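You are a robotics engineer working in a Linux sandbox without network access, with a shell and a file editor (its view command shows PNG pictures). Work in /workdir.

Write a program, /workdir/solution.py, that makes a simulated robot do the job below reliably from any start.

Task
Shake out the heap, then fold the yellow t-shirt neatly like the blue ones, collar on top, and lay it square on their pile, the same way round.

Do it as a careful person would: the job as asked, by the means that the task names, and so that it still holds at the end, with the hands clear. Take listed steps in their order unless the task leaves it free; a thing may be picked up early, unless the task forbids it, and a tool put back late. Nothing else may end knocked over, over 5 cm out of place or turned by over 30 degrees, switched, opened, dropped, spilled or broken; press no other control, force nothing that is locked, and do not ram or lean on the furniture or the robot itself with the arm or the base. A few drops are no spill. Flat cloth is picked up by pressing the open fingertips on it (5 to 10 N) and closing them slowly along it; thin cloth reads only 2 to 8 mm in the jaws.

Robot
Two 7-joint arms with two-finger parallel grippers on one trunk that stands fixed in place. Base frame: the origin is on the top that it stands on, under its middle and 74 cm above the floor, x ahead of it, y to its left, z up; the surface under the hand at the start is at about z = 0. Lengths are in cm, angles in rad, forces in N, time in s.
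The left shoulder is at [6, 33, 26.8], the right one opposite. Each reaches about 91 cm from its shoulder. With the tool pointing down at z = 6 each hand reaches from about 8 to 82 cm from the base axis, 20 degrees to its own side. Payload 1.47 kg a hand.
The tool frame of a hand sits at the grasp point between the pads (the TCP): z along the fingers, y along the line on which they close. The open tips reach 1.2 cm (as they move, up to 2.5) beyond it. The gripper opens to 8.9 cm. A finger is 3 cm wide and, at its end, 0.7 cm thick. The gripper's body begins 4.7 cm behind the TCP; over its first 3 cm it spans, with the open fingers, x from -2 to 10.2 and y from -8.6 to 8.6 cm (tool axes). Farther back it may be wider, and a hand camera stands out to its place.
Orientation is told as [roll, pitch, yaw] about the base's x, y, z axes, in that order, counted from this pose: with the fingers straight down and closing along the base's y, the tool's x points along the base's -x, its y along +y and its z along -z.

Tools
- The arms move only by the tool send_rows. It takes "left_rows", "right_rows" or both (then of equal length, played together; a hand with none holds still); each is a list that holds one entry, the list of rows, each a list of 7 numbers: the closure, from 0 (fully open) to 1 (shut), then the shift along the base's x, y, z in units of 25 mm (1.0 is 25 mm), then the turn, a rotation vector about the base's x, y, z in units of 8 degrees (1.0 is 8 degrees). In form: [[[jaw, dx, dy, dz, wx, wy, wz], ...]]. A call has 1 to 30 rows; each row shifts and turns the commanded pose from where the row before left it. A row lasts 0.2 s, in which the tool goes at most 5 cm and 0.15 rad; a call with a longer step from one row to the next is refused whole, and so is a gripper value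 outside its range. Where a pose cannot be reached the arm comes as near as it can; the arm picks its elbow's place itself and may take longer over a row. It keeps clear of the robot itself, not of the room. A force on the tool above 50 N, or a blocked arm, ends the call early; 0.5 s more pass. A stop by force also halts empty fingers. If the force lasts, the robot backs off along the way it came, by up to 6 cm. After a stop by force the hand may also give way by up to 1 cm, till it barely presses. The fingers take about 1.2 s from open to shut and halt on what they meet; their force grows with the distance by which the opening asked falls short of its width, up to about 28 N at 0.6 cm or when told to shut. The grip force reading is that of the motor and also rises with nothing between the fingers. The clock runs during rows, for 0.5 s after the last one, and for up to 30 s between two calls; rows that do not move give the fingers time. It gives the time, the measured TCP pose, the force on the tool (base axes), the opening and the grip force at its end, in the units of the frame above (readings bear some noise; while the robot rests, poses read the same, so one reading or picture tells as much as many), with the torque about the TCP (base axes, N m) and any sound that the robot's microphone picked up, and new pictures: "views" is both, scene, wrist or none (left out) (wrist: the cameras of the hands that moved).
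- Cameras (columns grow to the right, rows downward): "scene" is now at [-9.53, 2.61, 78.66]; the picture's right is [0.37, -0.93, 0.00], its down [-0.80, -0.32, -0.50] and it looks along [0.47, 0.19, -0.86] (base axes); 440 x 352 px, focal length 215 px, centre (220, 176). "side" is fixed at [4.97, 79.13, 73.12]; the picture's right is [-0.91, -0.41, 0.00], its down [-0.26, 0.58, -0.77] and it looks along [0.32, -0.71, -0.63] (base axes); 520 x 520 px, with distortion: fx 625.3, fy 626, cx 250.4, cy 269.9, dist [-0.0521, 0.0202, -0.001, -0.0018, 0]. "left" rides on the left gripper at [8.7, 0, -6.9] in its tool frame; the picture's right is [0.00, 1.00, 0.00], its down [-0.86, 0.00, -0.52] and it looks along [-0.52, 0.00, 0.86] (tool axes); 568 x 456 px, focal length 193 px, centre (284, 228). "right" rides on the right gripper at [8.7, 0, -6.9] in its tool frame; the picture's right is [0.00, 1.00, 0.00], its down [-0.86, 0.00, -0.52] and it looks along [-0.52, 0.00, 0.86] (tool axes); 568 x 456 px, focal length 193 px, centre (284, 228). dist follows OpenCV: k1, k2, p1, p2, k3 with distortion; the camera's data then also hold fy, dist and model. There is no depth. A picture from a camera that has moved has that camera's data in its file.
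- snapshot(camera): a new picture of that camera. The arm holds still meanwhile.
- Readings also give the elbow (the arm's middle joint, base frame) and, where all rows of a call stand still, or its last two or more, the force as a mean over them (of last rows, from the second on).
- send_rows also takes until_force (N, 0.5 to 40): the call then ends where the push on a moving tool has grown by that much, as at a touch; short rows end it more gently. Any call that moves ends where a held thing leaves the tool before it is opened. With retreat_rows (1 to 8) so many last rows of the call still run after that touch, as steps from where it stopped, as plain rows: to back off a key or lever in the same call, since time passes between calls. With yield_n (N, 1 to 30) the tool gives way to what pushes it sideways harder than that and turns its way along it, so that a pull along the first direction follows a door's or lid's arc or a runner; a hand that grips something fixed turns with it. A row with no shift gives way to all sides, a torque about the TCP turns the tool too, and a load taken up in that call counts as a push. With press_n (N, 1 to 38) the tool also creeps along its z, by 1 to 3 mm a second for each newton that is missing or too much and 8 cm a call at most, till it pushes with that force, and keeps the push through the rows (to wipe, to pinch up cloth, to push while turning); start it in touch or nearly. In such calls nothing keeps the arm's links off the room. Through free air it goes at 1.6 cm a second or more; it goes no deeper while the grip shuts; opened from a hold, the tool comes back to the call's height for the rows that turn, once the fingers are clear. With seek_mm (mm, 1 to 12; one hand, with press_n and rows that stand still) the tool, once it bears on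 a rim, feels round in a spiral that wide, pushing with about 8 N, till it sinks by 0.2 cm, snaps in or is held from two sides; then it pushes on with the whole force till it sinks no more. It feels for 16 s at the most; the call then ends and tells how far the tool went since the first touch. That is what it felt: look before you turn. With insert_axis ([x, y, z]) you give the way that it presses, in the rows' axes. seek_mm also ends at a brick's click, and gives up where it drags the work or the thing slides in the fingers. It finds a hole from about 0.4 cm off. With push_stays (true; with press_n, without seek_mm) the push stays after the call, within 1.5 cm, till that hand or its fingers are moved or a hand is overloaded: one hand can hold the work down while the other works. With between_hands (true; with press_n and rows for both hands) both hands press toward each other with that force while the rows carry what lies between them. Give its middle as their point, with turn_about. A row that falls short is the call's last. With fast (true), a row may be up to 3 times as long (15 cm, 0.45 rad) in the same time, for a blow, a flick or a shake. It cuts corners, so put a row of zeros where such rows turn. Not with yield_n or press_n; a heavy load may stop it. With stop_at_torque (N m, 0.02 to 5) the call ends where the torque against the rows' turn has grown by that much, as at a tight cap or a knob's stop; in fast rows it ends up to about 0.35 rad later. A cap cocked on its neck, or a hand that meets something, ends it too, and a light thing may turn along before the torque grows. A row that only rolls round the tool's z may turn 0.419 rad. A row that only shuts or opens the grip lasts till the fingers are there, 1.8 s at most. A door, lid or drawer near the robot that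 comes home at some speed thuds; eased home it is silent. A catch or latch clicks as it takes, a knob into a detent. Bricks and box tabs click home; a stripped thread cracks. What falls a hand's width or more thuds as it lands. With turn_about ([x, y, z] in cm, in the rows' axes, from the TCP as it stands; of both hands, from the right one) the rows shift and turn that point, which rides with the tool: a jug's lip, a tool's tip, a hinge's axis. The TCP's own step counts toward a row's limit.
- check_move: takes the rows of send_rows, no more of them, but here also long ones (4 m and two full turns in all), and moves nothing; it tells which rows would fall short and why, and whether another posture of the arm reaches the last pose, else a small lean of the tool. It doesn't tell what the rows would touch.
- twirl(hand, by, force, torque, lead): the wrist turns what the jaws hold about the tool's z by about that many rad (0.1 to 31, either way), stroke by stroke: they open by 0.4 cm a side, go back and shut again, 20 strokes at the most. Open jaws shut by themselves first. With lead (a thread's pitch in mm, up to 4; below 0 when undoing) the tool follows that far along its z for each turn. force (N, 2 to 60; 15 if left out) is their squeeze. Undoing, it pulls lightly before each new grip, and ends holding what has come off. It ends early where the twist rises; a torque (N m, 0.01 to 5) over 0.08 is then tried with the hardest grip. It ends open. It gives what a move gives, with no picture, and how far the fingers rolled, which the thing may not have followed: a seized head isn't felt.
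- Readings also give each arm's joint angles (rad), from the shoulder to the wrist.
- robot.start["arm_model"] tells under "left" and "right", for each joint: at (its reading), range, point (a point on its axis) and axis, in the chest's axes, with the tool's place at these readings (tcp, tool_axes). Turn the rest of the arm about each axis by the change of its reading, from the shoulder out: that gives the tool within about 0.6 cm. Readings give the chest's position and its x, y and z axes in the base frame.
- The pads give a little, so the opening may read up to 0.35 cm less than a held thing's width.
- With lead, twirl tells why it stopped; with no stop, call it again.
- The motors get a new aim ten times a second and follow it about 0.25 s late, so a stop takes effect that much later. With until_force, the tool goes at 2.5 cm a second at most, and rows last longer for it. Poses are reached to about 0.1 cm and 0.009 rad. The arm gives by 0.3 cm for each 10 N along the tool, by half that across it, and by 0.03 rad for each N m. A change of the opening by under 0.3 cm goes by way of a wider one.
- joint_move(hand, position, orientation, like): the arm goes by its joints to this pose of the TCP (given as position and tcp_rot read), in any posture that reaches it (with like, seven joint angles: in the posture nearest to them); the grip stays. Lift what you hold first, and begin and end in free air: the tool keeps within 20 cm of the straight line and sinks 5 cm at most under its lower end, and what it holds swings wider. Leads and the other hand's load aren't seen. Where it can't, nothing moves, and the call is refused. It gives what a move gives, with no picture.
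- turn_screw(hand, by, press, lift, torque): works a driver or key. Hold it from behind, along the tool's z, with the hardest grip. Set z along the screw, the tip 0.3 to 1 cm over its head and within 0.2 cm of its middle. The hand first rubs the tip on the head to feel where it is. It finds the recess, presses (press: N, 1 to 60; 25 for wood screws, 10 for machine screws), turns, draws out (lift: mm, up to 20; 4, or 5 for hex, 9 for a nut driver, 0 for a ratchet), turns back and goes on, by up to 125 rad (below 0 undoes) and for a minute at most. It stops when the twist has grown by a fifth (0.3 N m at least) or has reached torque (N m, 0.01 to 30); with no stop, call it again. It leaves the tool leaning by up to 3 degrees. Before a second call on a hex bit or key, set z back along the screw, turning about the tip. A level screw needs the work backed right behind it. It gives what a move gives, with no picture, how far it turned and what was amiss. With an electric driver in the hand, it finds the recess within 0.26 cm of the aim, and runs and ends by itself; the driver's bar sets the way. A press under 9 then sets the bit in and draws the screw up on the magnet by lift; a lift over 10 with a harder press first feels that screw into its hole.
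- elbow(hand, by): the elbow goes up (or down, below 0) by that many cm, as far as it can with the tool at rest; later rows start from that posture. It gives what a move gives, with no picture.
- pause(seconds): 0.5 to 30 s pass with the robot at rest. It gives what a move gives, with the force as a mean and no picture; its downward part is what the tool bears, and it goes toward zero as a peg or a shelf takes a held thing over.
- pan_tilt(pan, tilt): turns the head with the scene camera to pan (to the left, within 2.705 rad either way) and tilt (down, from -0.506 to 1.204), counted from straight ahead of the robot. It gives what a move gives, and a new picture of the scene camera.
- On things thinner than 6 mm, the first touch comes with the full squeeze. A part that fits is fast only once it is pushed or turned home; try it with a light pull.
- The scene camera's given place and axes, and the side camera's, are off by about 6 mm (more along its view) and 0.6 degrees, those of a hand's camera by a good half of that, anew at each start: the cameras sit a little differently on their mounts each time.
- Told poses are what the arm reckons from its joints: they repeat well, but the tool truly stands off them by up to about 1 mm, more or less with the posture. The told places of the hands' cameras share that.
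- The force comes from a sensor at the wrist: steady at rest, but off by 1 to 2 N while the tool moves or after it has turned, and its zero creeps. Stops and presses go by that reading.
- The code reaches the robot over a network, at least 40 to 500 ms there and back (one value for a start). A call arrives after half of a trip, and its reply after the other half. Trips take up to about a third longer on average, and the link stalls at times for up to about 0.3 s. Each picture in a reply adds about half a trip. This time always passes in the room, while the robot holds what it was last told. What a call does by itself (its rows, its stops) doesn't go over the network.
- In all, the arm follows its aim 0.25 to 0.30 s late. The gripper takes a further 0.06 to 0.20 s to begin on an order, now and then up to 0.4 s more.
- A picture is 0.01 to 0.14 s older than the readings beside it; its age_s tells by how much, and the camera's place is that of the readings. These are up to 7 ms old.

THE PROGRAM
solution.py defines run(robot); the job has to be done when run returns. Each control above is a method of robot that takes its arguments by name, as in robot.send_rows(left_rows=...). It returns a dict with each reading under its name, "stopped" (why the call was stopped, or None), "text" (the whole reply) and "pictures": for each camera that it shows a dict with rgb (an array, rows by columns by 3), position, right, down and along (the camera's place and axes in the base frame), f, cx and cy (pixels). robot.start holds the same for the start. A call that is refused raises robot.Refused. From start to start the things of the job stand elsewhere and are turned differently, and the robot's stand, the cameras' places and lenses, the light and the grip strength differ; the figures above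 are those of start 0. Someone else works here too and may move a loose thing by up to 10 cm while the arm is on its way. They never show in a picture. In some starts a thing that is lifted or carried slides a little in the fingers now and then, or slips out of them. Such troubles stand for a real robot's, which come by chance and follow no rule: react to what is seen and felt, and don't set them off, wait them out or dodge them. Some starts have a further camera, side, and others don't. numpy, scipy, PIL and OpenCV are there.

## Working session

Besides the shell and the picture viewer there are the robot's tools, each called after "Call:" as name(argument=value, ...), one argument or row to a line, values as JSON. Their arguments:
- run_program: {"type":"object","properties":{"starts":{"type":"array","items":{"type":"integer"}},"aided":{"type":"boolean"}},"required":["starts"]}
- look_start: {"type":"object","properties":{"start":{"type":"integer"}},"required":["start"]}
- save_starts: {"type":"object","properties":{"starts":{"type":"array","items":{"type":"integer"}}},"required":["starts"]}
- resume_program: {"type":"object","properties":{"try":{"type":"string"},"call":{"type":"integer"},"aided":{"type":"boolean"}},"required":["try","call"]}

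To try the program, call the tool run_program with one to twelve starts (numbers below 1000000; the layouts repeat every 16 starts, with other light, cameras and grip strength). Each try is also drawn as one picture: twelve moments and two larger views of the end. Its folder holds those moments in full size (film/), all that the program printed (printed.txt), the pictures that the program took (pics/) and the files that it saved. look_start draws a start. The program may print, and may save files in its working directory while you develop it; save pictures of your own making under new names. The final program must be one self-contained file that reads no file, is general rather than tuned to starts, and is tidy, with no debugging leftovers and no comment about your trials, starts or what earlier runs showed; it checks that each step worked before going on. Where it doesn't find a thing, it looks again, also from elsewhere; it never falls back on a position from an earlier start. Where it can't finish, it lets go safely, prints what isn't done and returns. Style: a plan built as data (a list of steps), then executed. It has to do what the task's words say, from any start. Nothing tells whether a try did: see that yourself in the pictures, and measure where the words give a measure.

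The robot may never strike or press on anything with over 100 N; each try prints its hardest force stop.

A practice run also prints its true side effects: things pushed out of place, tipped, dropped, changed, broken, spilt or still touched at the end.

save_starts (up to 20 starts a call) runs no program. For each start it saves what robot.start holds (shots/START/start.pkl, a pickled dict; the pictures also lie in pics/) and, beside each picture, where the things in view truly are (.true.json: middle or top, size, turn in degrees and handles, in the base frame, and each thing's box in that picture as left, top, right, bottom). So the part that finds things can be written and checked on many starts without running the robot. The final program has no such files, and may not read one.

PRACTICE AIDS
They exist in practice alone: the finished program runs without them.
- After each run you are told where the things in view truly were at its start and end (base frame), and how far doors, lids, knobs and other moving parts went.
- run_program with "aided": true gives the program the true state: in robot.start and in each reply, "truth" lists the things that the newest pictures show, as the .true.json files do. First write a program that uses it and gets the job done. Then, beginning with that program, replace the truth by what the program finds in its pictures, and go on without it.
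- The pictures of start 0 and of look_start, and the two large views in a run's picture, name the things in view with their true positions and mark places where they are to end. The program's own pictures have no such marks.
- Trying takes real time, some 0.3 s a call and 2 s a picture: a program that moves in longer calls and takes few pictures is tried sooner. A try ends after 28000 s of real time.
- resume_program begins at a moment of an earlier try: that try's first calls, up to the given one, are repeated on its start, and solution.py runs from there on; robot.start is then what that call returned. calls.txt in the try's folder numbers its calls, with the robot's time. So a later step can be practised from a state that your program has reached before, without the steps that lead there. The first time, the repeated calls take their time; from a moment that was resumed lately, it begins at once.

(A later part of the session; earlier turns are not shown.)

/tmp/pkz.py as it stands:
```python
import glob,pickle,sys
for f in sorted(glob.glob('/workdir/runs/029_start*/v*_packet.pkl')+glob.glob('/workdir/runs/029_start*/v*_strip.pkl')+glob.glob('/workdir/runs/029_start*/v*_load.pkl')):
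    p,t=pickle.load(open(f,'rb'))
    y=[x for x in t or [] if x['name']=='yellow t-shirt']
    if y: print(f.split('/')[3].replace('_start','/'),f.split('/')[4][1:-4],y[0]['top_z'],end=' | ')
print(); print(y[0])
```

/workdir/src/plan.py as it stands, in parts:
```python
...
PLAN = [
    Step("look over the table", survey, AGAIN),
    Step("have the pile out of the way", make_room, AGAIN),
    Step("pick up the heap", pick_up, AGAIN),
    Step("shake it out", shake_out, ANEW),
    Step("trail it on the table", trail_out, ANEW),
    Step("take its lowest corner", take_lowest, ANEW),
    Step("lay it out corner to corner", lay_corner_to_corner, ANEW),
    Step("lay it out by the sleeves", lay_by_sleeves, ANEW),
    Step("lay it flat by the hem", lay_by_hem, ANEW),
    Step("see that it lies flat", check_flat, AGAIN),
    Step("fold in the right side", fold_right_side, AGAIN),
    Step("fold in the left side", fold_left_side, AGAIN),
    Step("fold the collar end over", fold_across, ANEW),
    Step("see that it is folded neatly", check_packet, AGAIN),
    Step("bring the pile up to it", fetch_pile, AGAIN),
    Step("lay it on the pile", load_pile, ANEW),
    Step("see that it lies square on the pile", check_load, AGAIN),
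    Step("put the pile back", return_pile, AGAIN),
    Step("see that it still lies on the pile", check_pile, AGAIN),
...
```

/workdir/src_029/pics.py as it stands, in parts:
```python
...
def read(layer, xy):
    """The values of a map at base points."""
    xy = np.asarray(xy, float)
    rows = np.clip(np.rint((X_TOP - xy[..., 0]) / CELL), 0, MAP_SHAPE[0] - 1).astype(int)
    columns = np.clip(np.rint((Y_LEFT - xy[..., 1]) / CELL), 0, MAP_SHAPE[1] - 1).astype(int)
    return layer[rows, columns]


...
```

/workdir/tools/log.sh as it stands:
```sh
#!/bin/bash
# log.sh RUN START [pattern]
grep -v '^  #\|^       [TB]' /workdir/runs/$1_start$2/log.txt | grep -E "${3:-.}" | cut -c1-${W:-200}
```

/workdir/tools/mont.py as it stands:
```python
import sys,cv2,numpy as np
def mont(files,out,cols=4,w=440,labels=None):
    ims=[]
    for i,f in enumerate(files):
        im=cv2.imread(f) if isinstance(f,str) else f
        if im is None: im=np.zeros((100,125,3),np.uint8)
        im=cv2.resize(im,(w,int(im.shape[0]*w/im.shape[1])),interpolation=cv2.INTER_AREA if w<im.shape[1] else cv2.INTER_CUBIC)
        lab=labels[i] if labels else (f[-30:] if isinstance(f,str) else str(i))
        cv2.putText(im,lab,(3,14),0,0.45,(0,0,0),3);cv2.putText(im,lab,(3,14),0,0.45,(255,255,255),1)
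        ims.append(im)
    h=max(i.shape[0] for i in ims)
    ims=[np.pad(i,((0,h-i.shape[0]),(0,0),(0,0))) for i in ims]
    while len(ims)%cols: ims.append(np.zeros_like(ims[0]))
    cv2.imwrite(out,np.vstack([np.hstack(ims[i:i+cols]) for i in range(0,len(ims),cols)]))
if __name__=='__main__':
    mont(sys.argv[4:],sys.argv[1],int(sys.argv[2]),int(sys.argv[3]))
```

Call:
run_program(
  starts=[32,33,34,35,36,39,40,41,42,44,46,47],
  aided=true,
)

```text
start 32: the program ran to its end; ended at 476 s after 198 calls; force stops 0; side effects: none; picture: runs/031_start32/film.png
truly, at the start (base frame, cm): yellow t-shirt middle [29.7, 24.7, 3.5], its own corners (two of the hem, then the upper outer ends) [[28.8, 29.5, 0.1], [30.7, 24.5, 0.1], [22.9, 15.1, 0.1], [25.2, 23.3, 0.1]], the middle of its top edge [26.5, 22.5, 5.8], 16% lying open; blue link lead middle [34.8, 0.0, 0.2]; red link lead middle [44.8, -2.0, 0.3]; blue barrel plug middle [37.0, -9.3, 0.6], turned 180.0 degrees; red barrel plug middle [42.6, -9.3, 0.6], turned -3.0 degrees; blue barrel plug middle [32.6, -9.3, 0.6], turned 0.0 degrees; white link lead middle [24.8, -2.5, 0.3]; red barrel plug middle [47.0, -9.3, 0.6], turned -176.0 degrees; white barrel plug middle [27.0, -9.3, 0.6], turned -175.0 degrees; white barrel plug middle [22.6, -9.3, 0.6], turned -4.0 degrees
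truly, at the end (base frame, cm): yellow t-shirt middle [13.9, 94.5, 6.1], its own corners (two of the hem, then the upper outer ends) [[24.6, 100.3, 5.7], [27.8, 93.2, 5.7], [12.7, 90.8, 5.7], [13.4, 97.1, 5.5]], the middle of its top edge [24.4, 95.2, 5.6], 30% lying open; blue barrel plug middle [32.6, -9.3, 0.6], turned 0.0 degrees; blue barrel plug middle [37.0, -9.3, 0.6], turned 180.0 degrees; white barrel plug middle [27.0, -9.3, 0.6], turned -175.0 degrees; white barrel plug middle [22.6, -9.3, 0.6], turned -4.0 degrees; red barrel plug middle [42.6, -9.3, 0.6], turned -3.0 degrees; folded blue t-shirt middle [13.8, 93.9, 4.0], turned -77.0 degrees; red barrel plug middle [47.0, -9.3, 0.6], turned -176.0 degrees; white link lead middle [24.8, -2.5, 0.3]; blue link lead middle [34.8, 0.0, 0.2]
see that it lies flat: a corner of the hem is turned in

start 33: the program ran to its end; ended at 524 s after 198 calls; force stops 0; side effects: none; picture: runs/031_start33/film.png
truly, at the start (base frame, cm): yellow t-shirt middle [31.2, 6.6, 3.5], its own corners (two of the hem, then the upper outer ends) [[28.0, 10.3, 0.1], [32.1, 6.9, 0.1], [29.9, -5.0, 0.1], [27.9, 3.2, 0.1]], the middle of its top edge [29.5, 3.2, 5.8], 16% lying open; red link lead middle [39.8, -22.0, 0.3]; red barrel plug middle [42.0, -29.3, 0.6], turned -176.0 degrees; red barrel plug middle [37.6, -29.3, 0.6], turned -3.0 degrees; blue link lead middle [29.8, -20.0, 0.2]; blue barrel plug middle [32.0, -29.3, 0.6], turned 180.0 degrees; blue barrel plug middle [27.6, -29.3, 0.6], turned 0.0 degrees; white link lead middle [19.8, -22.5, 0.3]; white barrel plug middle [22.0, -29.3, 0.6], turned -175.0 degrees; white barrel plug middle [17.6, -29.3, 0.6], turned -4.0 degrees
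truly, at the end (base frame, cm): yellow t-shirt middle [54.9, 11.6, 1.4], its own corners (two of the hem, then the upper outer ends) [[68.3, 14.2, 1.4], [67.8, 5.8, 1.0], [48.7, 9.1, 1.2], [48.9, 15.5, 0.5]], the middle of its top edge [66.3, 11.5, 0.6], 29% lying open; blue barrel plug middle [32.0, -29.3, 0.6], turned 180.0 degrees; blue barrel plug middle [27.6, -29.3, 0.6], turned 0.0 degrees; red barrel plug middle [37.6, -29.3, 0.6], turned -3.0 degrees; red link lead middle [39.8, -22.0, 0.3]; white barrel plug middle [22.0, -29.3, 0.6], turned -175.0 degrees; red barrel plug middle [42.0, -29.3, 0.6], turned -176.0 degrees; white barrel plug middle [17.6, -29.3, 0.6], turned -4.0 degrees; blue link lead middle [29.8, -20.0, 0.2]
lay it out by the sleeves: stopped in row 4 (right hand): the held thing left the tool; the commanded pose is now the measured one
lay it out by the sleeves: the collar does not lie free

start 34: the program ran to its end; ended at 403 s after 158 calls; force stops 0; side effects: none; picture: runs/031_start34/film.png
truly, at the start (base frame, cm): yellow t-shirt middle [29.2, -0.6, 3.5], its own corners (two of the hem, then the upper outer ends) [[25.1, 2.1, 0.1], [30.0, 0.0, 0.1], [31.3, -12.1, 0.1], [27.1, -4.8, 0.1]], the middle of its top edge [28.5, -4.4, 5.8], 16% lying open; red link lead middle [39.8, -27.0, 0.3]; blue link lead middle [29.8, -25.0, 0.2]; red barrel plug middle [42.0, -34.3, 0.6], turned -176.0 degrees; red barrel plug middle [37.6, -34.3, 0.6], turned -3.0 degrees; blue barrel plug middle [32.0, -34.3, 0.6], turned 180.0 degrees; blue barrel plug middle [27.6, -34.3, 0.6], turned 0.0 degrees; white link lead middle [19.8, -27.5, 0.3]; white barrel plug middle [22.0, -34.3, 0.6], turned -175.0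 degrees; white barrel plug middle [17.6, -34.3, 0.6], turned -4.0 degrees
truly, at the end (base frame, cm): yellow t-shirt middle [12.7, 57.6, 6.2], its own corners (two of the hem, then the upper outer ends) [[26.5, 56.7, 5.9], [23.5, 50.0, 6.6], [5.1, 51.9, 6.3], [12.3, 62.6, 6.2]], the middle of its top edge [22.8, 53.8, 5.7], 29% lying open; blue link lead middle [29.8, -25.0, 0.2]; red link lead middle [39.8, -27.0, 0.3]; white link lead middle [19.8, -27.5, 0.3]; blue barrel plug middle [32.0, -34.3, 0.6], turned 180.0 degrees; blue barrel plug middle [27.6, -34.3, 0.6], turned 0.0 degrees; red barrel plug middle [37.6, -34.3, 0.6], turned -3.0 degrees; folded blue t-shirt middle [14.5, 57.2, 1.9], turned -111.0 degrees; red barrel plug middle [42.0, -34.3, 0.6], turned -176.0 degrees; white barrel plug middle [22.0, -34.3, 0.6], turned -175.0 degrees

start 35: the program ran to its end; ended at 574 s after 221 calls; force stops 0; side effects: wt tee is still touched; picture: runs/031_start35/film.png
truly, at the start (base frame, cm): yellow t-shirt middle [33.4, 0.5, 3.5], its own corners (two of the hem, then the upper outer ends) [[30.0, 4.1, 0.1], [34.3, 0.9, 0.1], [32.9, -11.2, 0.1], [30.4, -3.1, 0.1]], the middle of its top edge [31.9, -3.0, 5.8], 16% lying open; blue link lead middle [34.8, -25.0, 0.2]; white link lead middle [24.8, -27.5, 0.3]; blue barrel plug middle [32.6, -34.3, 0.6], turned 0.0 degrees; red link lead middle [44.8, -27.0, 0.3]; blue barrel plug middle [37.0, -34.3, 0.6], turned 180.0 degrees; white barrel plug middle [27.0, -34.3, 0.6], turned -175.0 degrees; red barrel plug middle [42.6, -34.3, 0.6], turned -3.0 degrees; white barrel plug middle [22.6, -34.3, 0.6], turned -4.0 degrees; red barrel plug middle [47.0, -34.3,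 0.6], turned -176.0 degrees
truly, at the end (base frame, cm): yellow t-shirt middle [36.4, 11.5, 0.9], its own corners (two of the hem, then the upper outer ends) [[51.7, -3.8, 0.2], [28.5, -14.7, 1.3], [53.1, 7.7, 0.9], [39.2, 30.3, 0.1]], the middle of its top edge [38.1, 31.1, 1.8], 52% lying open; blue link lead middle [34.8, -25.0, 0.2]; white link lead middle [24.8, -27.5, 0.3]; red link lead middle [44.8, -27.0, 0.3]; white barrel plug middle [27.0, -34.3, 0.6], turned -175.0 degrees; blue barrel plug middle [32.6, -34.3, 0.6], turned 0.0 degrees; white barrel plug middle [22.6, -34.3, 0.6], turned -4.0 degrees; blue barrel plug middle [37.0, -34.3, 0.6], turned 180.0 degrees; red barrel plug middle [42.6, -34.3, 0.6], turned -3.0 degrees; red barrel plug middle [47.0, -34.3, 0.6], turned -176.0 degrees; folded blue t-shirt middle [17.4, 66.9, 1.9], turned -119.0 degrees; pile board middle [17.1, 66.4, 0.5], turned -117.0 degrees; folded blue t-shirt middle [14.0, 68.4, 4.0], turned -121.0 degrees
see that it still lies on the pile: the shirt has slid on the pile
pick up the heap: the shirt is no longer where it was seen

start 36: the program ran to its end; ended at 576 s after 228 calls; force stops 0; side effects: wt tee is still touched; picture: runs/031_start36/film.png
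truly, at the start (base frame, cm): yellow t-shirt middle [29.8, 7.6, 3.5], its own corners (two of the hem, then the upper outer ends) [[27.0, 11.6, 0.1], [30.8, 7.8, 0.1], [27.4, -3.9, 0.1], [26.2, 4.4, 0.1]], the middle of its top edge [27.8, 4.3, 5.8], 16% lying open; red link lead middle [39.8, -22.0, 0.3]; blue link lead middle [29.8, -20.0, 0.2]; red barrel plug middle [37.6, -29.3, 0.6], turned -3.0 degrees; blue barrel plug middle [32.0, -29.3, 0.6], turned 180.0 degrees; red barrel plug middle [42.0, -29.3, 0.6], turned -176.0 degrees; blue barrel plug middle [27.6, -29.3, 0.6], turned 0.0 degrees; white link lead middle [19.8, -22.5, 0.3]; white barrel plug middle [22.0, -29.3, 0.6], turned -176.0 degrees; white barrel plug middle [17.6, -29.3, 0.6], turned -4.0 degrees
truly, at the end (base frame, cm): yellow t-shirt middle [35.1, 12.9, 31.8], its own corners (two of the hem, then the upper outer ends) [[33.5, -3.1, 8.5], [33.4, 27.7, 8.7], [36.4, 37.4, 46.9], [37.6, -13.0, 45.3]], the middle of its top edge [40.1, 13.5, 35.5], 20% lying open
see that it lies square on the pile: forced

start 39: the program ran to its end; ended at 411 s after 164 calls; force stops 0; side effects: none; picture: runs/031_start39/film.png
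truly, at the start (base frame, cm): yellow t-shirt middle [28.0, -2.6, 3.5], its own corners (two of the hem, then the upper outer ends) [[25.2, 1.4, 0.1], [29.0, -2.3, 0.1], [25.9, -14.1, 0.1], [24.6, -5.7, 0.1]], the middle of its top edge [26.1, -5.8, 5.8], 16% lying open; red barrel plug middle [42.6, -39.3, 0.6], turned -3.0 degrees; red barrel plug middle [47.0, -39.3, 0.6], turned -176.0 degrees; blue barrel plug middle [37.0, -39.3, 0.6], turned 180.0 degrees; red link lead middle [44.8, -32.0, 0.3]; blue barrel plug middle [32.6, -39.3, 0.6], turned 0.0 degrees; blue link lead middle [34.8, -30.0, 0.2]; white barrel plug middle [27.0, -39.3, 0.6], turned -176.0 degrees; white link lead middle [24.8, -32.5, 0.3]; wiring chart middle [61.2, -70.0, 13.3], turned -90.0 degrees
truly, at the end (base frame, cm): yellow t-shirt middle [11.4, 62.3, 6.2], its own corners (two of the hem, then the upper outer ends) [[21.0, 68.6, 5.9], [23.6, 62.5, 6.5], [11.4, 56.4, 6.0], [8.1, 68.1, 6.0]], the middle of its top edge [23.1, 64.5, 5.8], 27% lying open; blue link lead middle [34.8, -30.0, 0.2]; folded blue t-shirt middle [12.2, 62.9, 4.0], turned -71.0 degrees; white link lead middle [24.8, -32.5, 0.3]; red link lead middle [44.8, -32.0, 0.3]; folded blue t-shirt middle [13.4, 64.2, 1.9], turned -73.0 degrees

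start 40: the program ran to its end; ended at 403 s after 163 calls; force stops 0; side effects: none; picture: runs/031_start40/film.png
truly, at the start (base frame, cm): yellow t-shirt middle [25.2, 34.9, 3.5], its own corners (two of the hem, then the upper outer ends) [[23.3, 39.4, 0.1], [26.2, 35.0, 0.1], [20.7, 24.1, 0.1], [21.1, 32.5, 0.1]], the middle of its top edge [22.6, 32.1, 5.8], 16% lying open; red barrel plug middle [47.0, 0.7, 0.6], turned -176.0 degrees; red barrel plug middle [42.6, 0.7, 0.6], turned -3.0 degrees; red link lead middle [44.8, 8.0, 0.3]; blue barrel plug middle [37.0, 0.7, 0.6], turned 180.0 degrees; blue barrel plug middle [32.6, 0.7, 0.6], turned 0.0 degrees; blue link lead middle [34.8, 10.0, 0.2]; white barrel plug middle [27.0, 0.7, 0.6], turned -176.0 degrees; white link lead middle [24.8, 7.5, 0.3]; white barrel plug middle [22.6, 0.7, 0.6], turned -4.0 degrees; wiring chart middle [61.2, -30.0, 13.3], turned -90.0 degrees
truly, at the end (base frame, cm): yellow t-shirt middle [15.7, 95.6, 6.2], its own corners (two of the hem, then the upper outer ends) [[27.2, 98.7, 5.9], [27.5, 90.4, 5.9], [13.1, 89.5, 5.9], [14.2, 100.0, 5.6]], the middle of its top edge [26.8, 94.4, 5.7], 28% lying open; folded blue t-shirt middle [16.3, 96.4, 4.0], turned -92.0 degrees; blue barrel plug middle [32.6, 0.6, 0.6], turned 2.0 degrees; white barrel plug middle [27.0, 0.7, 0.6], turned -176.0 degrees; blue barrel plug middle [37.0, 0.7, 0.6], turned -179.0 degrees; wiring chart middle [61.2, -30.0, 13.3], turned -90.0 degrees

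start 41: the program ran to its end; ended at 610 s after 257 calls; force stops 0; side effects: wt tee is still touched; picture: runs/031_start41/film.png
truly, at the start (base frame, cm): yellow t-shirt middle [25.0, 8.4, 3.5], its own corners (two of the hem, then the upper outer ends) [[21.8, 12.1, 0.1], [26.0, 8.7, 0.1], [24.0, -3.3, 0.1], [21.9, 4.8, 0.1]], the middle of its top edge [23.4, 4.9, 5.8], 16% lying open; red link lead middle [39.8, -22.0, 0.3]; red barrel plug middle [42.0, -29.3, 0.6], turned -176.0 degrees; red barrel plug middle [37.6, -29.3, 0.6], turned -3.0 degrees; blue link lead middle [29.8, -20.0, 0.2]; blue barrel plug middle [32.0, -29.3, 0.6], turned 180.0 degrees; blue barrel plug middle [27.6, -29.3, 0.6], turned 0.0 degrees; white link lead middle [19.8, -22.5, 0.3]; white barrel plug middle [22.0, -29.3, 0.6], turned -175.0 degrees; white barrel plug middle [17.6, -29.3, 0.6], turned -4.0 degrees
truly, at the end (base frame, cm): yellow t-shirt middle [54.0, 1.4, 2.9], its own corners (two of the hem, then the upper outer ends) [[62.6, -5.5, 9.2], [57.8, 5.9, 4.1], [38.8, 11.6, 1.0], [51.3, 11.3, 0.1]], the middle of its top edge [46.1, 8.2, 0.5], 24% lying open; red link lead middle [39.8, -22.0, 0.3]; blue link lead middle [29.8, -20.0, 0.2]; red barrel plug middle [42.0, -29.3, 0.6], turned -176.0 degrees; red barrel plug middle [37.6, -29.3, 0.6], turned -3.0 degrees; white link lead middle [19.8, -22.5, 0.3]; blue barrel plug middle [32.0, -29.3, 0.6], turned 180.0 degrees; blue barrel plug middle [27.6, -29.3, 0.6], turned 0.0 degrees; white barrel plug middle [22.0, -29.3, 0.6], turned -175.0 degrees
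see that it lies flat: a corner of the hem is turned in
see that it lies square on the pile: forced
pick up the heap: the shirt is no longer where it was seen

start 42: the program ran to its end; ended at 502 s after 211 calls; force stops 0; side effects: wt tee is still touched; picture: runs/031_start42/film.png
truly, at the start (base frame, cm): yellow t-shirt middle [35.4, 1.3, 3.5], its own corners (two of the hem, then the upper outer ends) [[33.3, 5.7, 0.1], [36.5, 1.4, 0.1], [31.4, -9.7, 0.1], [31.5, -1.3, 0.1]], the middle of its top edge [33.0, -1.6, 5.8], 17% lying open; red link lead middle [44.8, -27.0, 0.3]; blue link lead middle [34.8, -25.0, 0.2]; red barrel plug middle [42.6, -34.3, 0.6], turned -3.0 degrees; blue barrel plug middle [37.0, -34.3, 0.6], turned 180.0 degrees; red barrel plug middle [47.0, -34.3, 0.6], turned -176.0 degrees; blue barrel plug middle [32.6, -34.3, 0.6], turned 0.0 degrees; white link lead middle [24.8, -27.5, 0.3]; white barrel plug middle [27.0, -34.3, 0.6], turned -175.0 degrees; white barrel plug middle [22.6, -34.3, 0.6], turned -4.0 degrees
truly, at the end (base frame, cm): yellow t-shirt middle [46.9, 2.7, 4.6], its own corners (two of the hem, then the upper outer ends) [[35.5, 9.2, 0.3], [43.7, 3.7, 0.5], [62.7, -6.2, 23.6], [40.7, 18.1, 0.1]], the middle of its top edge [54.9, 0.6, 0.2], 25% lying open; red link lead middle [44.8, -27.0, 0.3]; red barrel plug middle [47.0, -34.3, 0.6], turned -180.0 degrees; blue link lead middle [34.8, -25.0, 0.2]; red barrel plug middle [42.6, -34.3, 0.6], turned -3.0 degrees
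fold the collar end over: stopped in row 5 (right hand): the held thing left the tool; the commanded pose is now the measured one
lay it out by the sleeves: the collar does not lie free
lay it out by the sleeves: stopped in row 5 (left hand): the held thing left the tool; the commanded pose is now the measured one

start 44: the program ran to its end; ended at 436 s after 187 calls; force stops 0; side effects: none; picture: runs/031_start44/film.png
truly, at the start (base frame, cm): yellow t-shirt middle [25.8, 37.3, 3.5], its own corners (two of the hem, then the upper outer ends) [[24.5, 42.0, 0.1], [26.8, 37.2, 0.1], [19.8, 27.2, 0.1], [21.4, 35.5, 0.1]], the middle of its top edge [22.8, 34.9, 5.8], 17% lying open; red barrel plug middle [47.0, 0.7, 0.6], turned -176.0 degrees; red barrel plug middle [42.6, 0.7, 0.6], turned -3.0 degrees; red link lead middle [44.8, 8.0, 0.3]; blue barrel plug middle [37.0, 0.7, 0.6], turned 180.0 degrees; blue barrel plug middle [32.6, 0.7, 0.6], turned 0.0 degrees; blue link lead middle [34.8, 10.0, 0.2]; white barrel plug middle [27.0, 0.7, 0.6], turned -176.0 degrees; white link lead middle [24.8, 7.5, 0.3]; white barrel plug middle [22.6, 0.7, 0.6], turned -4.0 degrees; wiring chart middle [61.2, -30.0, 13.3], turned -90.0 degrees
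truly, at the end (base frame, cm): yellow t-shirt middle [12.8, 99.7, 6.2], its own corners (two of the hem, then the upper outer ends) [[25.2, 96.9, 5.9], [22.6, 89.9, 6.4], [7.2, 98.8, 5.5], [9.6, 106.5, 6.5]], the middle of its top edge [22.7, 94.9, 5.6], 30% lying open; blue barrel plug middle [32.6, 0.7, 0.6], turned 178.0 degrees; folded blue t-shirt middle [14.4, 99.5, 4.0], turned -112.0 degrees; white barrel plug middle [27.0, 0.7, 0.6], turned -176.0 degrees; blue barrel plug middle [37.0, 0.7, 0.6], turned -180.0 degrees; wiring chart middle [61.2, -30.0, 13.3], turned -90.0 degrees
see that it lies flat: a corner of the hem is turned in

start 46: the program ran to its end; ended at 384 s after 162 calls; force stops 0; side effects: none; picture: runs/031_start46/film.png
truly, at the start (base frame, cm): yellow t-shirt middle [32.5, 8.1, 3.5], its own corners (two of the hem, then the upper outer ends) [[31.2, 12.8, 0.1], [33.5, 8.0, 0.1], [26.5, -2.0, 0.1], [28.1, 6.3, 0.1]], the middle of its top edge [29.5, 5.7, 5.8], 16% lying open; red link lead middle [44.8, -22.0, 0.3]; blue link lead middle [34.8, -20.0, 0.2]; red barrel plug middle [47.0, -29.3, 0.6], turned -176.0 degrees; red barrel plug middle [42.6, -29.3, 0.6], turned -3.0 degrees; blue barrel plug middle [37.0, -29.3, 0.6], turned 180.0 degrees; blue barrel plug middle [32.6, -29.3, 0.6], turned 0.0 degrees; white link lead middle [24.8, -22.5, 0.3]; white barrel plug middle [27.0, -29.3, 0.6], turned -176.0 degrees; white barrel plug middle [22.6, -29.3, 0.6], turned -4.0 degrees
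truly, at the end (base frame, cm): yellow t-shirt middle [17.5, 66.2, 6.2], its own corners (two of the hem, then the upper outer ends) [[30.6, 67.6, 5.9], [29.5, 59.3, 5.8], [10.8, 63.4, 5.5], [18.8, 73.7, 5.9]], the middle of its top edge [28.7, 63.9, 5.7], 29% lying open; blue link lead middle [34.8, -20.0, 0.2]; white link lead middle [24.8, -22.5, 0.3]; blue barrel plug middle [32.6, -29.3, 0.6], turned 0.0 degrees; blue barrel plug middle [37.0, -29.3, 0.6], turned 180.0 degrees; white barrel plug middle [27.0, -29.3, 0.6], turned -176.0 degrees; folded blue t-shirt middle [18.2, 66.0, 4.0], turned -100.0 degrees; red link lead middle [44.8, -22.0, 0.3]; white barrel plug middle [22.6, -29.3, 0.6], turned -4.0 degrees; red barrel plug middle [42.6, -29.3, 0.6], turned -3.0 degrees; red barrel plug middle [47.0, -29.3, 0.6], turned -176.0 degrees; folded blue t-shirt middle [19.3, 65.5, 1.9], turned -102.0 degrees

start 47: the program ran to its end; ended at 497 s after 198 calls; force stops 0; side effects: wt tee is still touched; picture: runs/031_start47/film.png
truly, at the start (base frame, cm): yellow t-shirt middle [36.7, 14.2, 3.5], its own corners (two of the hem, then the upper outer ends) [[32.9, 17.3, 0.1], [37.6, 14.7, 0.1], [37.6, 2.5, 0.1], [34.2, 10.2, 0.1]], the middle of its top edge [35.6, 10.5, 5.8], 16% lying open; blue link lead middle [34.8, -10.0, 0.2]; red link lead middle [44.8, -12.0, 0.3]; white link lead middle [24.8, -12.5, 0.3]; blue barrel plug middle [37.0, -19.3, 0.6], turned 180.0 degrees; red barrel plug middle [42.6, -19.3, 0.6], turned -3.0 degrees; blue barrel plug middle [32.6, -19.3, 0.6], turned 0.0 degrees; red barrel plug middle [47.0, -19.3, 0.6], turned -176.0 degrees; white barrel plug middle [27.0, -19.3, 0.6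], turned -175.0 degrees
truly, at the end (base frame, cm): yellow t-shirt middle [47.4, 16.1, 5.4], its own corners (two of the hem, then the upper outer ends) [[52.8, 13.9, 0.1], [32.8, 19.7, 0.3], [35.2, 28.6, 0.4], [64.1, 6.8, 23.4]], the middle of its top edge [58.7, 18.8, 0.9], 28% lying open; red link lead middle [44.8, -12.0, 0.3]; blue barrel plug middle [32.6, -19.3, 0.6], turned 0.0 degrees; red barrel plug middle [47.0, -19.3, 0.6], turned -176.0 degrees; white barrel plug middle [27.0, -19.3, 0.6], turned -175.0 degrees; blue barrel plug middle [37.0, -19.3, 0.6], turned 180.0 degrees; white barrel plug middle [22.6, -19.3, 0.6], turned -4.0 degrees; blue link lead middle [34.8, -10.0, 0.2]; red barrel plug middle [42.6, -19.3, 0.6], turned -3.0 degrees; white link lead middle [24.8, -12.5, 0.3]
see that it lies flat: a corner of the hem is turned in
fold in the right side: forced
take its lowest corner: the shirt hangs too short for both hands
lay it out by the sleeves: the collar does not lie free
```

```bash
cd /workdir; ls -d runs/03*; for s in 32 33 34 35 36 39 40 41 42 44 46 47; do echo "== $s: $(grep -E '^STEP|SETBACK|FAIL|FORCED|missed' runs/031_start$s/log.txt | sed -E 's/^STEP //; s/ @[0-9]+ r/@/; s/look over the table/survey/; s/have the pile out of the way/room/; s/pick up the heap/pick/; s/shake it out/shake/; s/trail it on the table/trail/; s/take its lowest corner/lowest/; s/lay it out corner to corner/diag/; s/lay it out by the sleeves/sleeves/; s/lay it flat by the hem/hem/; s/see that it lies flat/flat?/; s/fold in the right side/R/; s/fold in the left side/L/; s/fold the collar end over/across/; s/see that it is folded neatly/packet?/; s/bring the pile up to it/fetch/; s/lay it on the pile/load/; s/see that it lies square on the pile/load?/;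 s/put the pile back/back/; s/see that it still lies on the pile/pile?/; s/; the commanded.*//' | cut -c1-70 | sed -E 's/^(survey|room|shake|trail|flat\?|L|packet\?|load\?|back)@[0-9]+/\1/' | tr '\n' ' ')"; done
```

```text
runs/031_start32
runs/031_start33
runs/031_start34
runs/031_start35
runs/031_start36
runs/031_start39
runs/031_start40
runs/031_start41
runs/031_start42
runs/031_start44
runs/031_start46
runs/031_start47
== 32: survey room pick@24 shake trail lowest@297 diag@561 sleeves@790 hem@1027 flat? SETBACK flat? a corner of the hem is turned in sleeves@1230 hem@1449 flat? R@1639 L across@1955 packet? fetch@2131 load@2200 load? back pile?@2463 
== 33: survey room pick@25 shake trail lowest@278 diag@518 sleeves@750 SETBACK sleeves stopped in row 4 (right hand): the held thing left the shake trail pick@994 shake trail lowest@1204 diag@1398 sleeves@1603 SETBACK sleeves the collar does not lie free room pick@1607 shake trail lowest@1826 diag@1979 sleeves@2205 hem@2423 flat? R@2604 L across@2873 packet? FAIL TimeoutError('dev limit') ^^^^^^^^^^^^^^^^^^^^^^^^^^^^^^^^^^^^^^^ 
== 34: survey room pick@19 shake trail lowest@275 diag@437 sleeves@667 hem@903 flat? R@1128 L across@1471 packet? fetch@1626 load@1687 load? back pile?@2009 
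== 35: survey room pick@18 shake trail lowest@254 diag@491 sleeves@701 hem@933 flat? R@1149 L across@1494 packet? fetch@1645 load@1714 load? back pile?@2060 SETBACK pile? the shirt has slid on the pile room pick@2311 SETBACK pick the shirt is no longer where it was seen pick@2323 shake trail pick@2568 shake trail lowest@2732 diag@2860 FAIL TimeoutError('dev limit') ~~~~~~~~^^^^^^^ 
== 36: survey room pick@19 shake trail lowest@275 diag@509 sleeves@705 hem@948 flat? R@1159 L missed ['left'] across@1528 packet? fetch@1694 load@1766 load? FORCED SETBACK load? forced room pick@2296 shake trail pick@2521 shake trail lowest@2673 diag@2773 sleeves@2918 FAIL TimeoutError('dev limit') l_force=1.5) 
== 39: survey room pick@21 shake trail lowest@291 diag@592 sleeves@822 hem@1100 flat? R@1286 L across@1610 packet? fetch@1775 load@1832 load? back pile?@2184 
== 40: survey room pick@28 shake trail lowest@297 diag@576 sleeves@811 hem@1030 flat? R@1241 L across@1599 packet? fetch@1805 load@1877 load? back pile?@2187 
== 41: survey room pick@19 shake trail lowest@274 diag@509 sleeves@724 hem@969 flat? SETBACK flat? a corner of the hem is turned in sleeves@1168 hem@1357 flat? R@1556 L across@1848 packet? fetch@2028 load@2098 load? FORCED SETBACK load? forced room pick@2474 SETBACK pick the shirt is no longer where it was seen pick@2489 shake trail pick@2705 shake trail lowest@2848 FAIL TimeoutError('dev limit') ^^^^^^^^^^^^^ 
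== 42: survey room pick@17 shake trail lowest@288 diag@591 sleeves@808 hem@1066 flat? R@1241 L missed ['left'] across@1633 SETBACK across stopped in row 5 (right hand): the held thing left the  room pick@1729 shake trail pick@1930 shake trail lowest@2154 diag@2331 sleeves@2483 SETBACK sleeves the collar does not lie free room pick@2488 shake trail lowest@2610 diag@2717 sleeves@2825 SETBACK sleeves stopped in row 5 (left hand): the held thing left the  shake trail lowest@2992 FAIL TimeoutError('dev limit') ^^^^^^^^^^^^^^^^^^^^^^^^^^^^^^^^^^^^^^^ 
== 44: survey room pick@17 shake trail lowest@218 diag@367 hem@578 flat? SETBACK flat? a corner of the hem is turned in sleeves@857 hem@1085 flat? R@1283 L across@1603 missed ['right'] packet? fetch@1811 load@1889 load? back pile?@2196 
== 46: survey room pick@20 shake trail lowest@287 diag@546 sleeves@739 hem@993 flat? R@1172 L across@1507 missed ['left'] packet? fetch@1758 load@1811 load? back pile?@2131 
== 47: survey room pick@16 shake trail lowest@240 diag@446 sleeves@678 hem@913 flat? SETBACK flat? a corner of the hem is turned in sleeves@1133 hem@1337 flat? R@1542 FORCED SETBACK R forced room pick@1669 shake trail pick@1889 shake trail lowest@2141 SETBACK lowest the shirt hangs too short for both hands shake trail pick@2401 shake trail lowest@2582 diag@2719 sleeves@2861 SETBACK sleeves the collar does not lie free room pick@2865 shake trail FAIL TimeoutError('dev limit') ^^^^^^^^^^^^^^^^^^^^^^^^^^^^^^^^^^^^^^^ 
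```

```bash
cd /workdir; python3 - <<'E'
import sys,glob; sys.path.insert(0,'/workdir/tools')
from mont import mont
fs=[];ls=[]
for s in (32,34,35,36,39,40,41,44,46):
    d=f'/workdir/runs/031_start{s}'
    pk=sorted(glob.glob(d+'/v*_packet.jpg')); lo=sorted(glob.glob(d+'/v*_load.jpg')); pi=sorted(glob.glob(d+'/v*_pile.jpg'))
    sel=[pk[0],lo[0],lo[-1],pi[-1]]
    fs+=sel; ls+=[f"{s} {f.split('/')[-1][1:-4]}" for f in sel]
mont(fs,'/workdir/view/a.png',8,240,ls)
E
for s in 32 34 35 36 39 40 41 44 46; do echo "== $s"; W=190 tools/log.sh 031 $s '^loaded|^load|^gap' | cut -c1-100 | tr '\n' ';' | cut -c1-620; echo; done; sed -i 's/029/031/g' /tmp/pkz.py;  python3 /tmp/pkz.py | head -1 | tr '|' '\n' | awk '{k=$1; a[k]=a[k]" "substr($2,5,2)":"$3} END{for(k in a) print k,a[k]}' | sort
```

```text
== 32
gap 2.229882778597343;loaded <35.9 35.9 -15.7deg 25.7x22.4> <35.2 36.0 -15.0deg 24.3x22.4>;load <0.4 0.2 1.4deg 24.3x22.4>;loaded <35.9 35.6 -15.9deg 25.7x22.8> <35.2 35.9 -15.2deg 24.3x22.4>;loaded <29.3 92.6 -2.8deg 27.6x23.1> <29.5 92.8 -2.2deg 24.2x22.7>;loaded <15.1 94.7 11.5deg 27.6x23.1> <15.2 94.9 12.1deg 24.3x22.7>;loaded <15.1 94.6 11.6deg 27.6x23.0> <15.3 94.9 11.3deg 24.2x22.6>;

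== 34
gap 2.20751371040423;loaded <27.8 7.0 -8.7deg 26.1x22.6> <26.8 7.2 -8.6deg 24.1x20.9>;load <0.0 0.1 0.9deg 24.1x20.9>;loaded <27.8 7.0 -8.7deg 26.1x22.6> <26.8 7.1 -8.7deg 24.1x20.9>;loaded <37.9 48.0 -19.7deg 26.2x22.5> <36.9 48.2 -18.9deg 24.2x21.0>;loaded <14.9 56.8 -20.3deg 26.2x22.8> <13.9 57.1 -19.5deg 24.2x21.0>;loaded <14.9 56.8 -20.2deg 26.2x22.8> <13.9 57.1 -19.4deg 24.2x21.0>;

== 35
gap 2.75;loaded <29.2 8.9 -0.0deg 30.5x22.8> <30.6 8.6 0.0deg 23.8x21.8>;load <0.2 0.0 0.0deg 23.8x21.8>;loaded <29.2 8.9 -0.0deg 30.5x22.8> <30.5 8.6 -0.0deg 23.5x21.8>;loaded <34.4 64.2 -8.3deg 30.8x23.0> <35.6 63.6 -7.8deg 23.6x21.8>;loaded <15.9 67.0 -27.4deg 30.9x22.7> <16.9 65.9 -27.5deg 23.6x21.8>;loaded <16.0 67.0 -27.6deg 30.8x22.8> <17.0 65.9 -27.5deg 23.7x21.7>;

== 36
gap 1.5997046683272593;loaded <30.9 12.7 -3.1deg 25.9x22.7> <29.8 11.8 -3.7deg 23.9x20.3>;load <-0.0 -0.4 -2.2deg 23.9x20.3>;

== 39
gap 2.3811166570967846;loaded <31.4 9.1 -8.7deg 27.4x23.3> <29.9 8.9 -11.3deg 23.7x21.9>;load <-0.7 -0.2 -2.3deg 23.7x21.9>;loaded <31.6 9.4 -10.2deg 27.4x23.3> <29.9 8.8 -11.5deg 23.8x21.9>;loaded <38.3 63.9 4.8deg 27.3x23.3> <36.8 63.4 2.7deg 23.8x21.8>;loaded <13.4 64.3 16.1deg 27.5x23.2> <12.1 63.1 15.0deg 23.9x22.0>;loaded <13.4 64.3 15.9deg 27.5x23.2> <12.0 63.1 15.0deg 23.9x21.9>;

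== 40
gap 1.9281907383026802;loaded <33.4 35.4 -1.5deg 26.4x22.7> <31.8 35.1 0.0deg 23.0x21.3>;load <-0.9 -0.1 0.0deg 23.0x21.3>;loaded <33.3 35.4 -1.5deg 26.4x22.7> <31.8 35.1 0.0deg 23.0x21.3>;loaded <18.5 96.4 -2.4deg 26.4x22.8> <16.9 95.9 -1.7deg 23.1x21.7>;loaded <18.8 95.9 0.0deg 26.5x22.8> <16.9 95.9 -2.0deg 23.2x21.6>;

== 41
gap 2.50423265544344;loaded <29.1 8.1 1.2deg 28.9x22.8> <29.4 8.1 -0.0deg 23.3x21.8>;load <-0.1 0.0 -0.0deg 23.3x21.8>;

== 44
gap 1.9218502239923936;loaded <31.4 39.2 -9.7deg 26.4x22.9> <30.2 38.7 -11.0deg 24.3x21.6>;load <-0.3 -0.6 -1.5deg 24.3x21.6>;loaded <31.3 39.1 -9.7deg 26.4x22.9> <30.2 38.6 -10.9deg 24.3x21.6>;loaded <38.4 88.9 -23.3deg 26.4x23.5> <37.2 88.9 -24.8deg 24.3x22.4>;loaded <14.9 99.2 -23.3deg 26.5x23.5> <13.8 99.1 -26.6deg 24.6x22.2>;loaded <14.9 99.2 -23.4deg 26.6x23.5> <13.8 99.0 -25.6deg 24.5x22.3>;

== 46
gap 2.068079759959737;loaded <33.9 13.9 0.0deg 25.8x22.8> <32.6 13.9 0.0deg 23.2x21.2>;load <0.1 -0.1 -0.0deg 23.2x21.2>;loaded <33.6 14.3 -1.9deg 25.7x22.8> <32.6 13.9 0.0deg 23.2x21.2>;loaded <33.6 63.2 -10.8deg 25.9x22.7> <32.5 63.0 -9.5deg 23.4x21.5>;loaded <20.0 65.9 -10.8deg 25.8x22.8> <18.9 65.8 -9.8deg 23.4x21.6>;loaded <20.0 66.0 -10.8deg 26.0x22.8> <18.9 65.8 -9.5deg 23.5x21.5>;

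  :
031/32  st:3.5 pa:3.9 pa:3.9 lo:8.3 lo:8.3 lo:8.3 lo:8.3 lo:8.3
031/33  st:3.4 pa:4.5
031/34  st:4.0 pa:4.1 pa:4.1 lo:8.2 lo:8.2 lo:8.2 lo:8.1 lo:8.1
031/35  st:3.7 pa:3.7 pa:3.7 lo:8.2 lo:8.2 lo:8.2 lo:8.2 lo:8.2
031/36  st:3.7 pa:3.9 pa:3.9 lo:8.3
031/39  st:4.1 pa:4.2 pa:4.2 lo:8.2 lo:8.2 lo:8.1 lo:8.1 lo:8.1
031/40  st:3.1 pa:4.0 pa:4.0 lo:8.3 lo:8.3 lo:8.3 lo:8.3
031/41  st:3.1 pa:4.5 pa:4.5 lo:8.4
031/42  st:3.8
031/44  st:3.0 pa:4.6 pa:4.6 lo:8.8 lo:8.8 lo:8.8 lo:8.8 lo:8.8
031/46  st:4.0 pa:4.5 pa:4.5 lo:8.9 lo:8.9 lo:8.9 lo:8.9 lo:8.9
```

View /workdir/view/a.png

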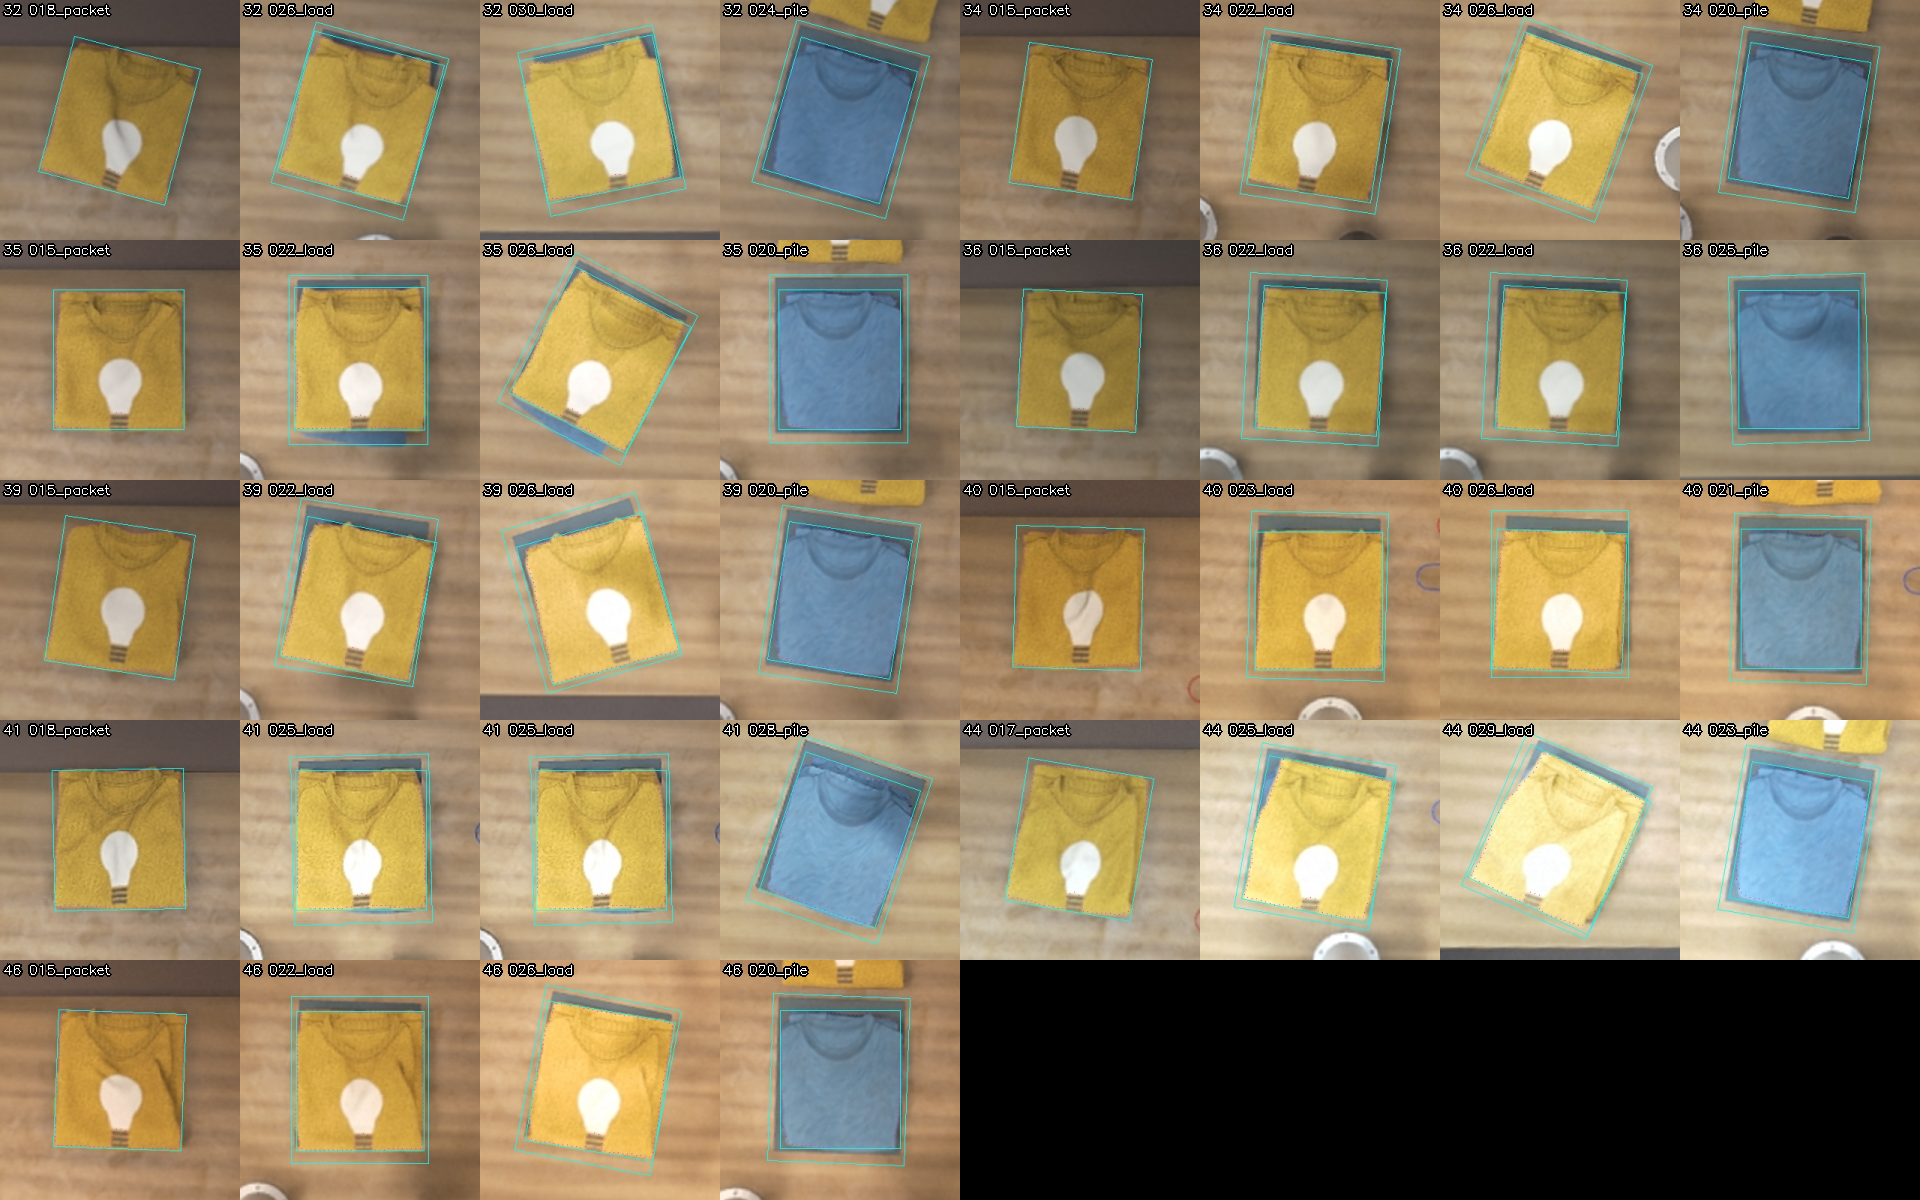

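```bash
cd /workdir; cat > /tmp/drag.py <<'E'
import glob,re,math,numpy as np
for f in sorted(glob.glob('runs/0[23][0-9]_start*/log.txt')):
    L=open(f).read().split('\n')
    idx=[i for i,l in enumerate(L) if l.startswith('STEP lay it on the pile')]
    if not idx: continue
    i=idx[-1]
    def blues(ls):
        out={}
        for l in ls:
            m=re.match(r' +B fold (\S+) (\S+) (\S+) (\S+)',l)
            if m: out['top' if float(m[3])>3 else 'low']=np.array([float(m[1]),float(m[2]),float(m[4])])
        return out
    before=blues(L[i-12:i])
    j=next((k for k in range(i,len(L)) if L[k].startswith('STEP see that it lies sq') or L[k].startswith('STEP put')),None)
    if j is None: continue
    k=next((k for k in range(j,len(L)) if L[k].startswith('push ')),len(L))
    after=blues(L[j:k]); end=blues(L[-14:])
    gap=[l for l in L[i:j] if l.startswith('gap')]
    rows=[re.findall(r'[LR]\[(\S+) (\S+) (\S+)\] F\[(\S+) (\S+) (\S+)\] o(\S+)',l) for l in L[i:j] if l.startswith('  #')]
    held=[r for r in rows if float(r[0][6])<1.5]
    pk=[l for l in L[i:j] if l.startswith('packet')]; lo=[l for l in L[j:k] if l.startswith('loaded')]
    s=f[5:-8].replace('_start','/')+' '+(gap[0][:8] if gap else '')
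    for n in('top','low'):
        if n in before and n in after: s+=f' {n} {np.round(after[n]-before[n],1)}'
    if 'top' in before and 'low' in before: s+=f" pre-off {np.round(before['top']-before['low'],1)[:2]}"
    if held: s+=f" o {held[-1][0][6]} {held[-1][1][6]}"
    if lo: s+=' '+lo[0].split('>')[0].split('deg')[1]
    print(s)
E
python3 /tmp/drag.py
```

```text
023/11  top [-0.2  0.1  0. ] low [ 0.  0. -1.] pre-off [-0.9  0.1] o 0.61 0.68  28.1x22.9
023/12  top [-0.2  0.1  0. ] low [0. 0. 0.] pre-off [-0.6  0.2] o 0.59 0.59  25.5x23.3
023/13  top [-0.2  0.   0. ] low [0. 0. 0.] pre-off [-0.9  0. ] o 0.52 0.71  28.7x27.4
023/7  top [-0.6  0.3  1. ] low [0.  0.1 0. ] pre-off [-1.  -0.4] o 0.96 0.75  26.5x24.3
026/13  top [-1.6  0.6 -4. ] pre-off [-1.   0.2] o 0.64 0.71  25.4x23.7
026/14  top [-0.3  0.   0. ] low [0. 0. 0.] pre-off [-1.2 -0.9] o 0.72 0.72  27.1x22.4
026/3  top [-0.1  0.   0. ] low [0. 0. 0.] pre-off [-1.2 -0.8] o 0.69 0.75  25.6x23.1
026/4  top [0. 0. 0.] low [0. 0. 0.] pre-off [-0.9  0. ] o 0.84 0.77  25.2x22.3
026/6  top [-0.7  0.1  0. ] low [0. 0. 0.] pre-off [-0.9  0.3] o 0.86 0.66  26.4x23.3
026/7  top [-0.5  0.2 -1. ] pre-off [-0.9  0.4] o 0.73 0.75  26.0x24.3
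026/9  top [-0.1  0.   0. ] low [0. 0. 0.] pre-off [-0.9  0.2] o 0.7 0.7  25.5x22.4
027/0  low [0. 0. 0.] pre-off [-0.9  0.1] o 0.72 0.67  27.4x23.3
027/10  top [-0.4  0.1  0. ] low [0. 0. 0.] pre-off [-0.9  0.2] o 0.72 0.86  27.2x23.0
027/14  top [0. 0. 0.] low [0. 0. 0.] pre-off [-0.9 -0.5] o 0.76 0.68  26.0x22.8
027/15  top [0.3 0.  0. ] low [0.6 0.1 1. ] pre-off [-0.9  0. ] o 0.82 0.7  27.1x22.7
027/9  top [-0.5  0.  -1. ] pre-off [-0.9 -0.3] o 0.8 0.7  25.8x22.5
029/20 gap 2.13 top [-0.1  0.   0. ] pre-off [-0.9 -0.3] o 0.75 0.81  26.0x22.8
029/21 gap 2.13 top [-0.4  0.  -1. ] pre-off [-0.9  0.4] o 0.76 0.69  26.6x22.6
029/22 gap 2.08 top [-1.4  0.4 -3. ] pre-off [-0.9 -0.4] o 0.75 0.83  29.0x22.8
029/23 gap 2.37 top [-1.6  0.5 -2. ] low [0. 0. 0.] pre-off [-0.9  0. ] o 0.8 0.77  29.6x23.1
029/24 gap 2.34 pre-off [-0.9  0. ] o 0.81 0.81  25.8x22.9
029/27 gap 2.05 top [0. 0. 0.] low [0. 0. 0.] pre-off [-0.9  0.5] o 0.76 0.76  26.2x23.2
029/29 gap 2.45 top [0. 0. 0.] low [0. 0. 0.] pre-off [-1.   0.4] o 0.76 0.71  25.4x21.4
031/32 gap 2.22 top [-0.6  0.2  0. ] pre-off [-0.9  0.2] o 0.74 0.7  25.7x22.4
031/34 gap 2.20 top [-0.1  0.   0. ] pre-off [-0.9  0.4] o 0.76 0.76  26.1x22.6
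031/35 gap 2.75 top [-3.1  0.6 -6. ] low [-0.1  0.   0. ] pre-off [-0.9 -0.4] o 0.77 0.68  30.5x22.8
031/36 gap 1.59 top [0. 0. 0.] low [0. 0. 0.] pre-off [-0.9 -0.2] o 0.75 0.75  25.9x22.7
031/39 gap 2.38 top [-0.3  0.1  0. ] low [0. 0. 0.] pre-off [-0.9  0.3] o 0.81 0.81  27.4x23.3
031/40 gap 1.92 top [-0.5  0.   0. ] low [0. 0. 0.] pre-off [-0.9 -0.1] o 0.72 0.8  26.4x22.7
031/41 gap 2.50 top [-1.2  0.1 -1. ] low [0. 0. 0.] pre-off [-0.9 -0.5] o 0.8 0.64  28.9x22.8
031/44 gap 1.92 top [0. 0. 0.] low [0. 0. 0.] pre-off [-1.   0.4] o 0.68 0.76  26.4x22.9
031/46 gap 2.06 top [-0.2  0.   0. ] low [0. 0. 0.] pre-off [-0.9 -0.3] o 0.72 0.76  25.8x22.8
```

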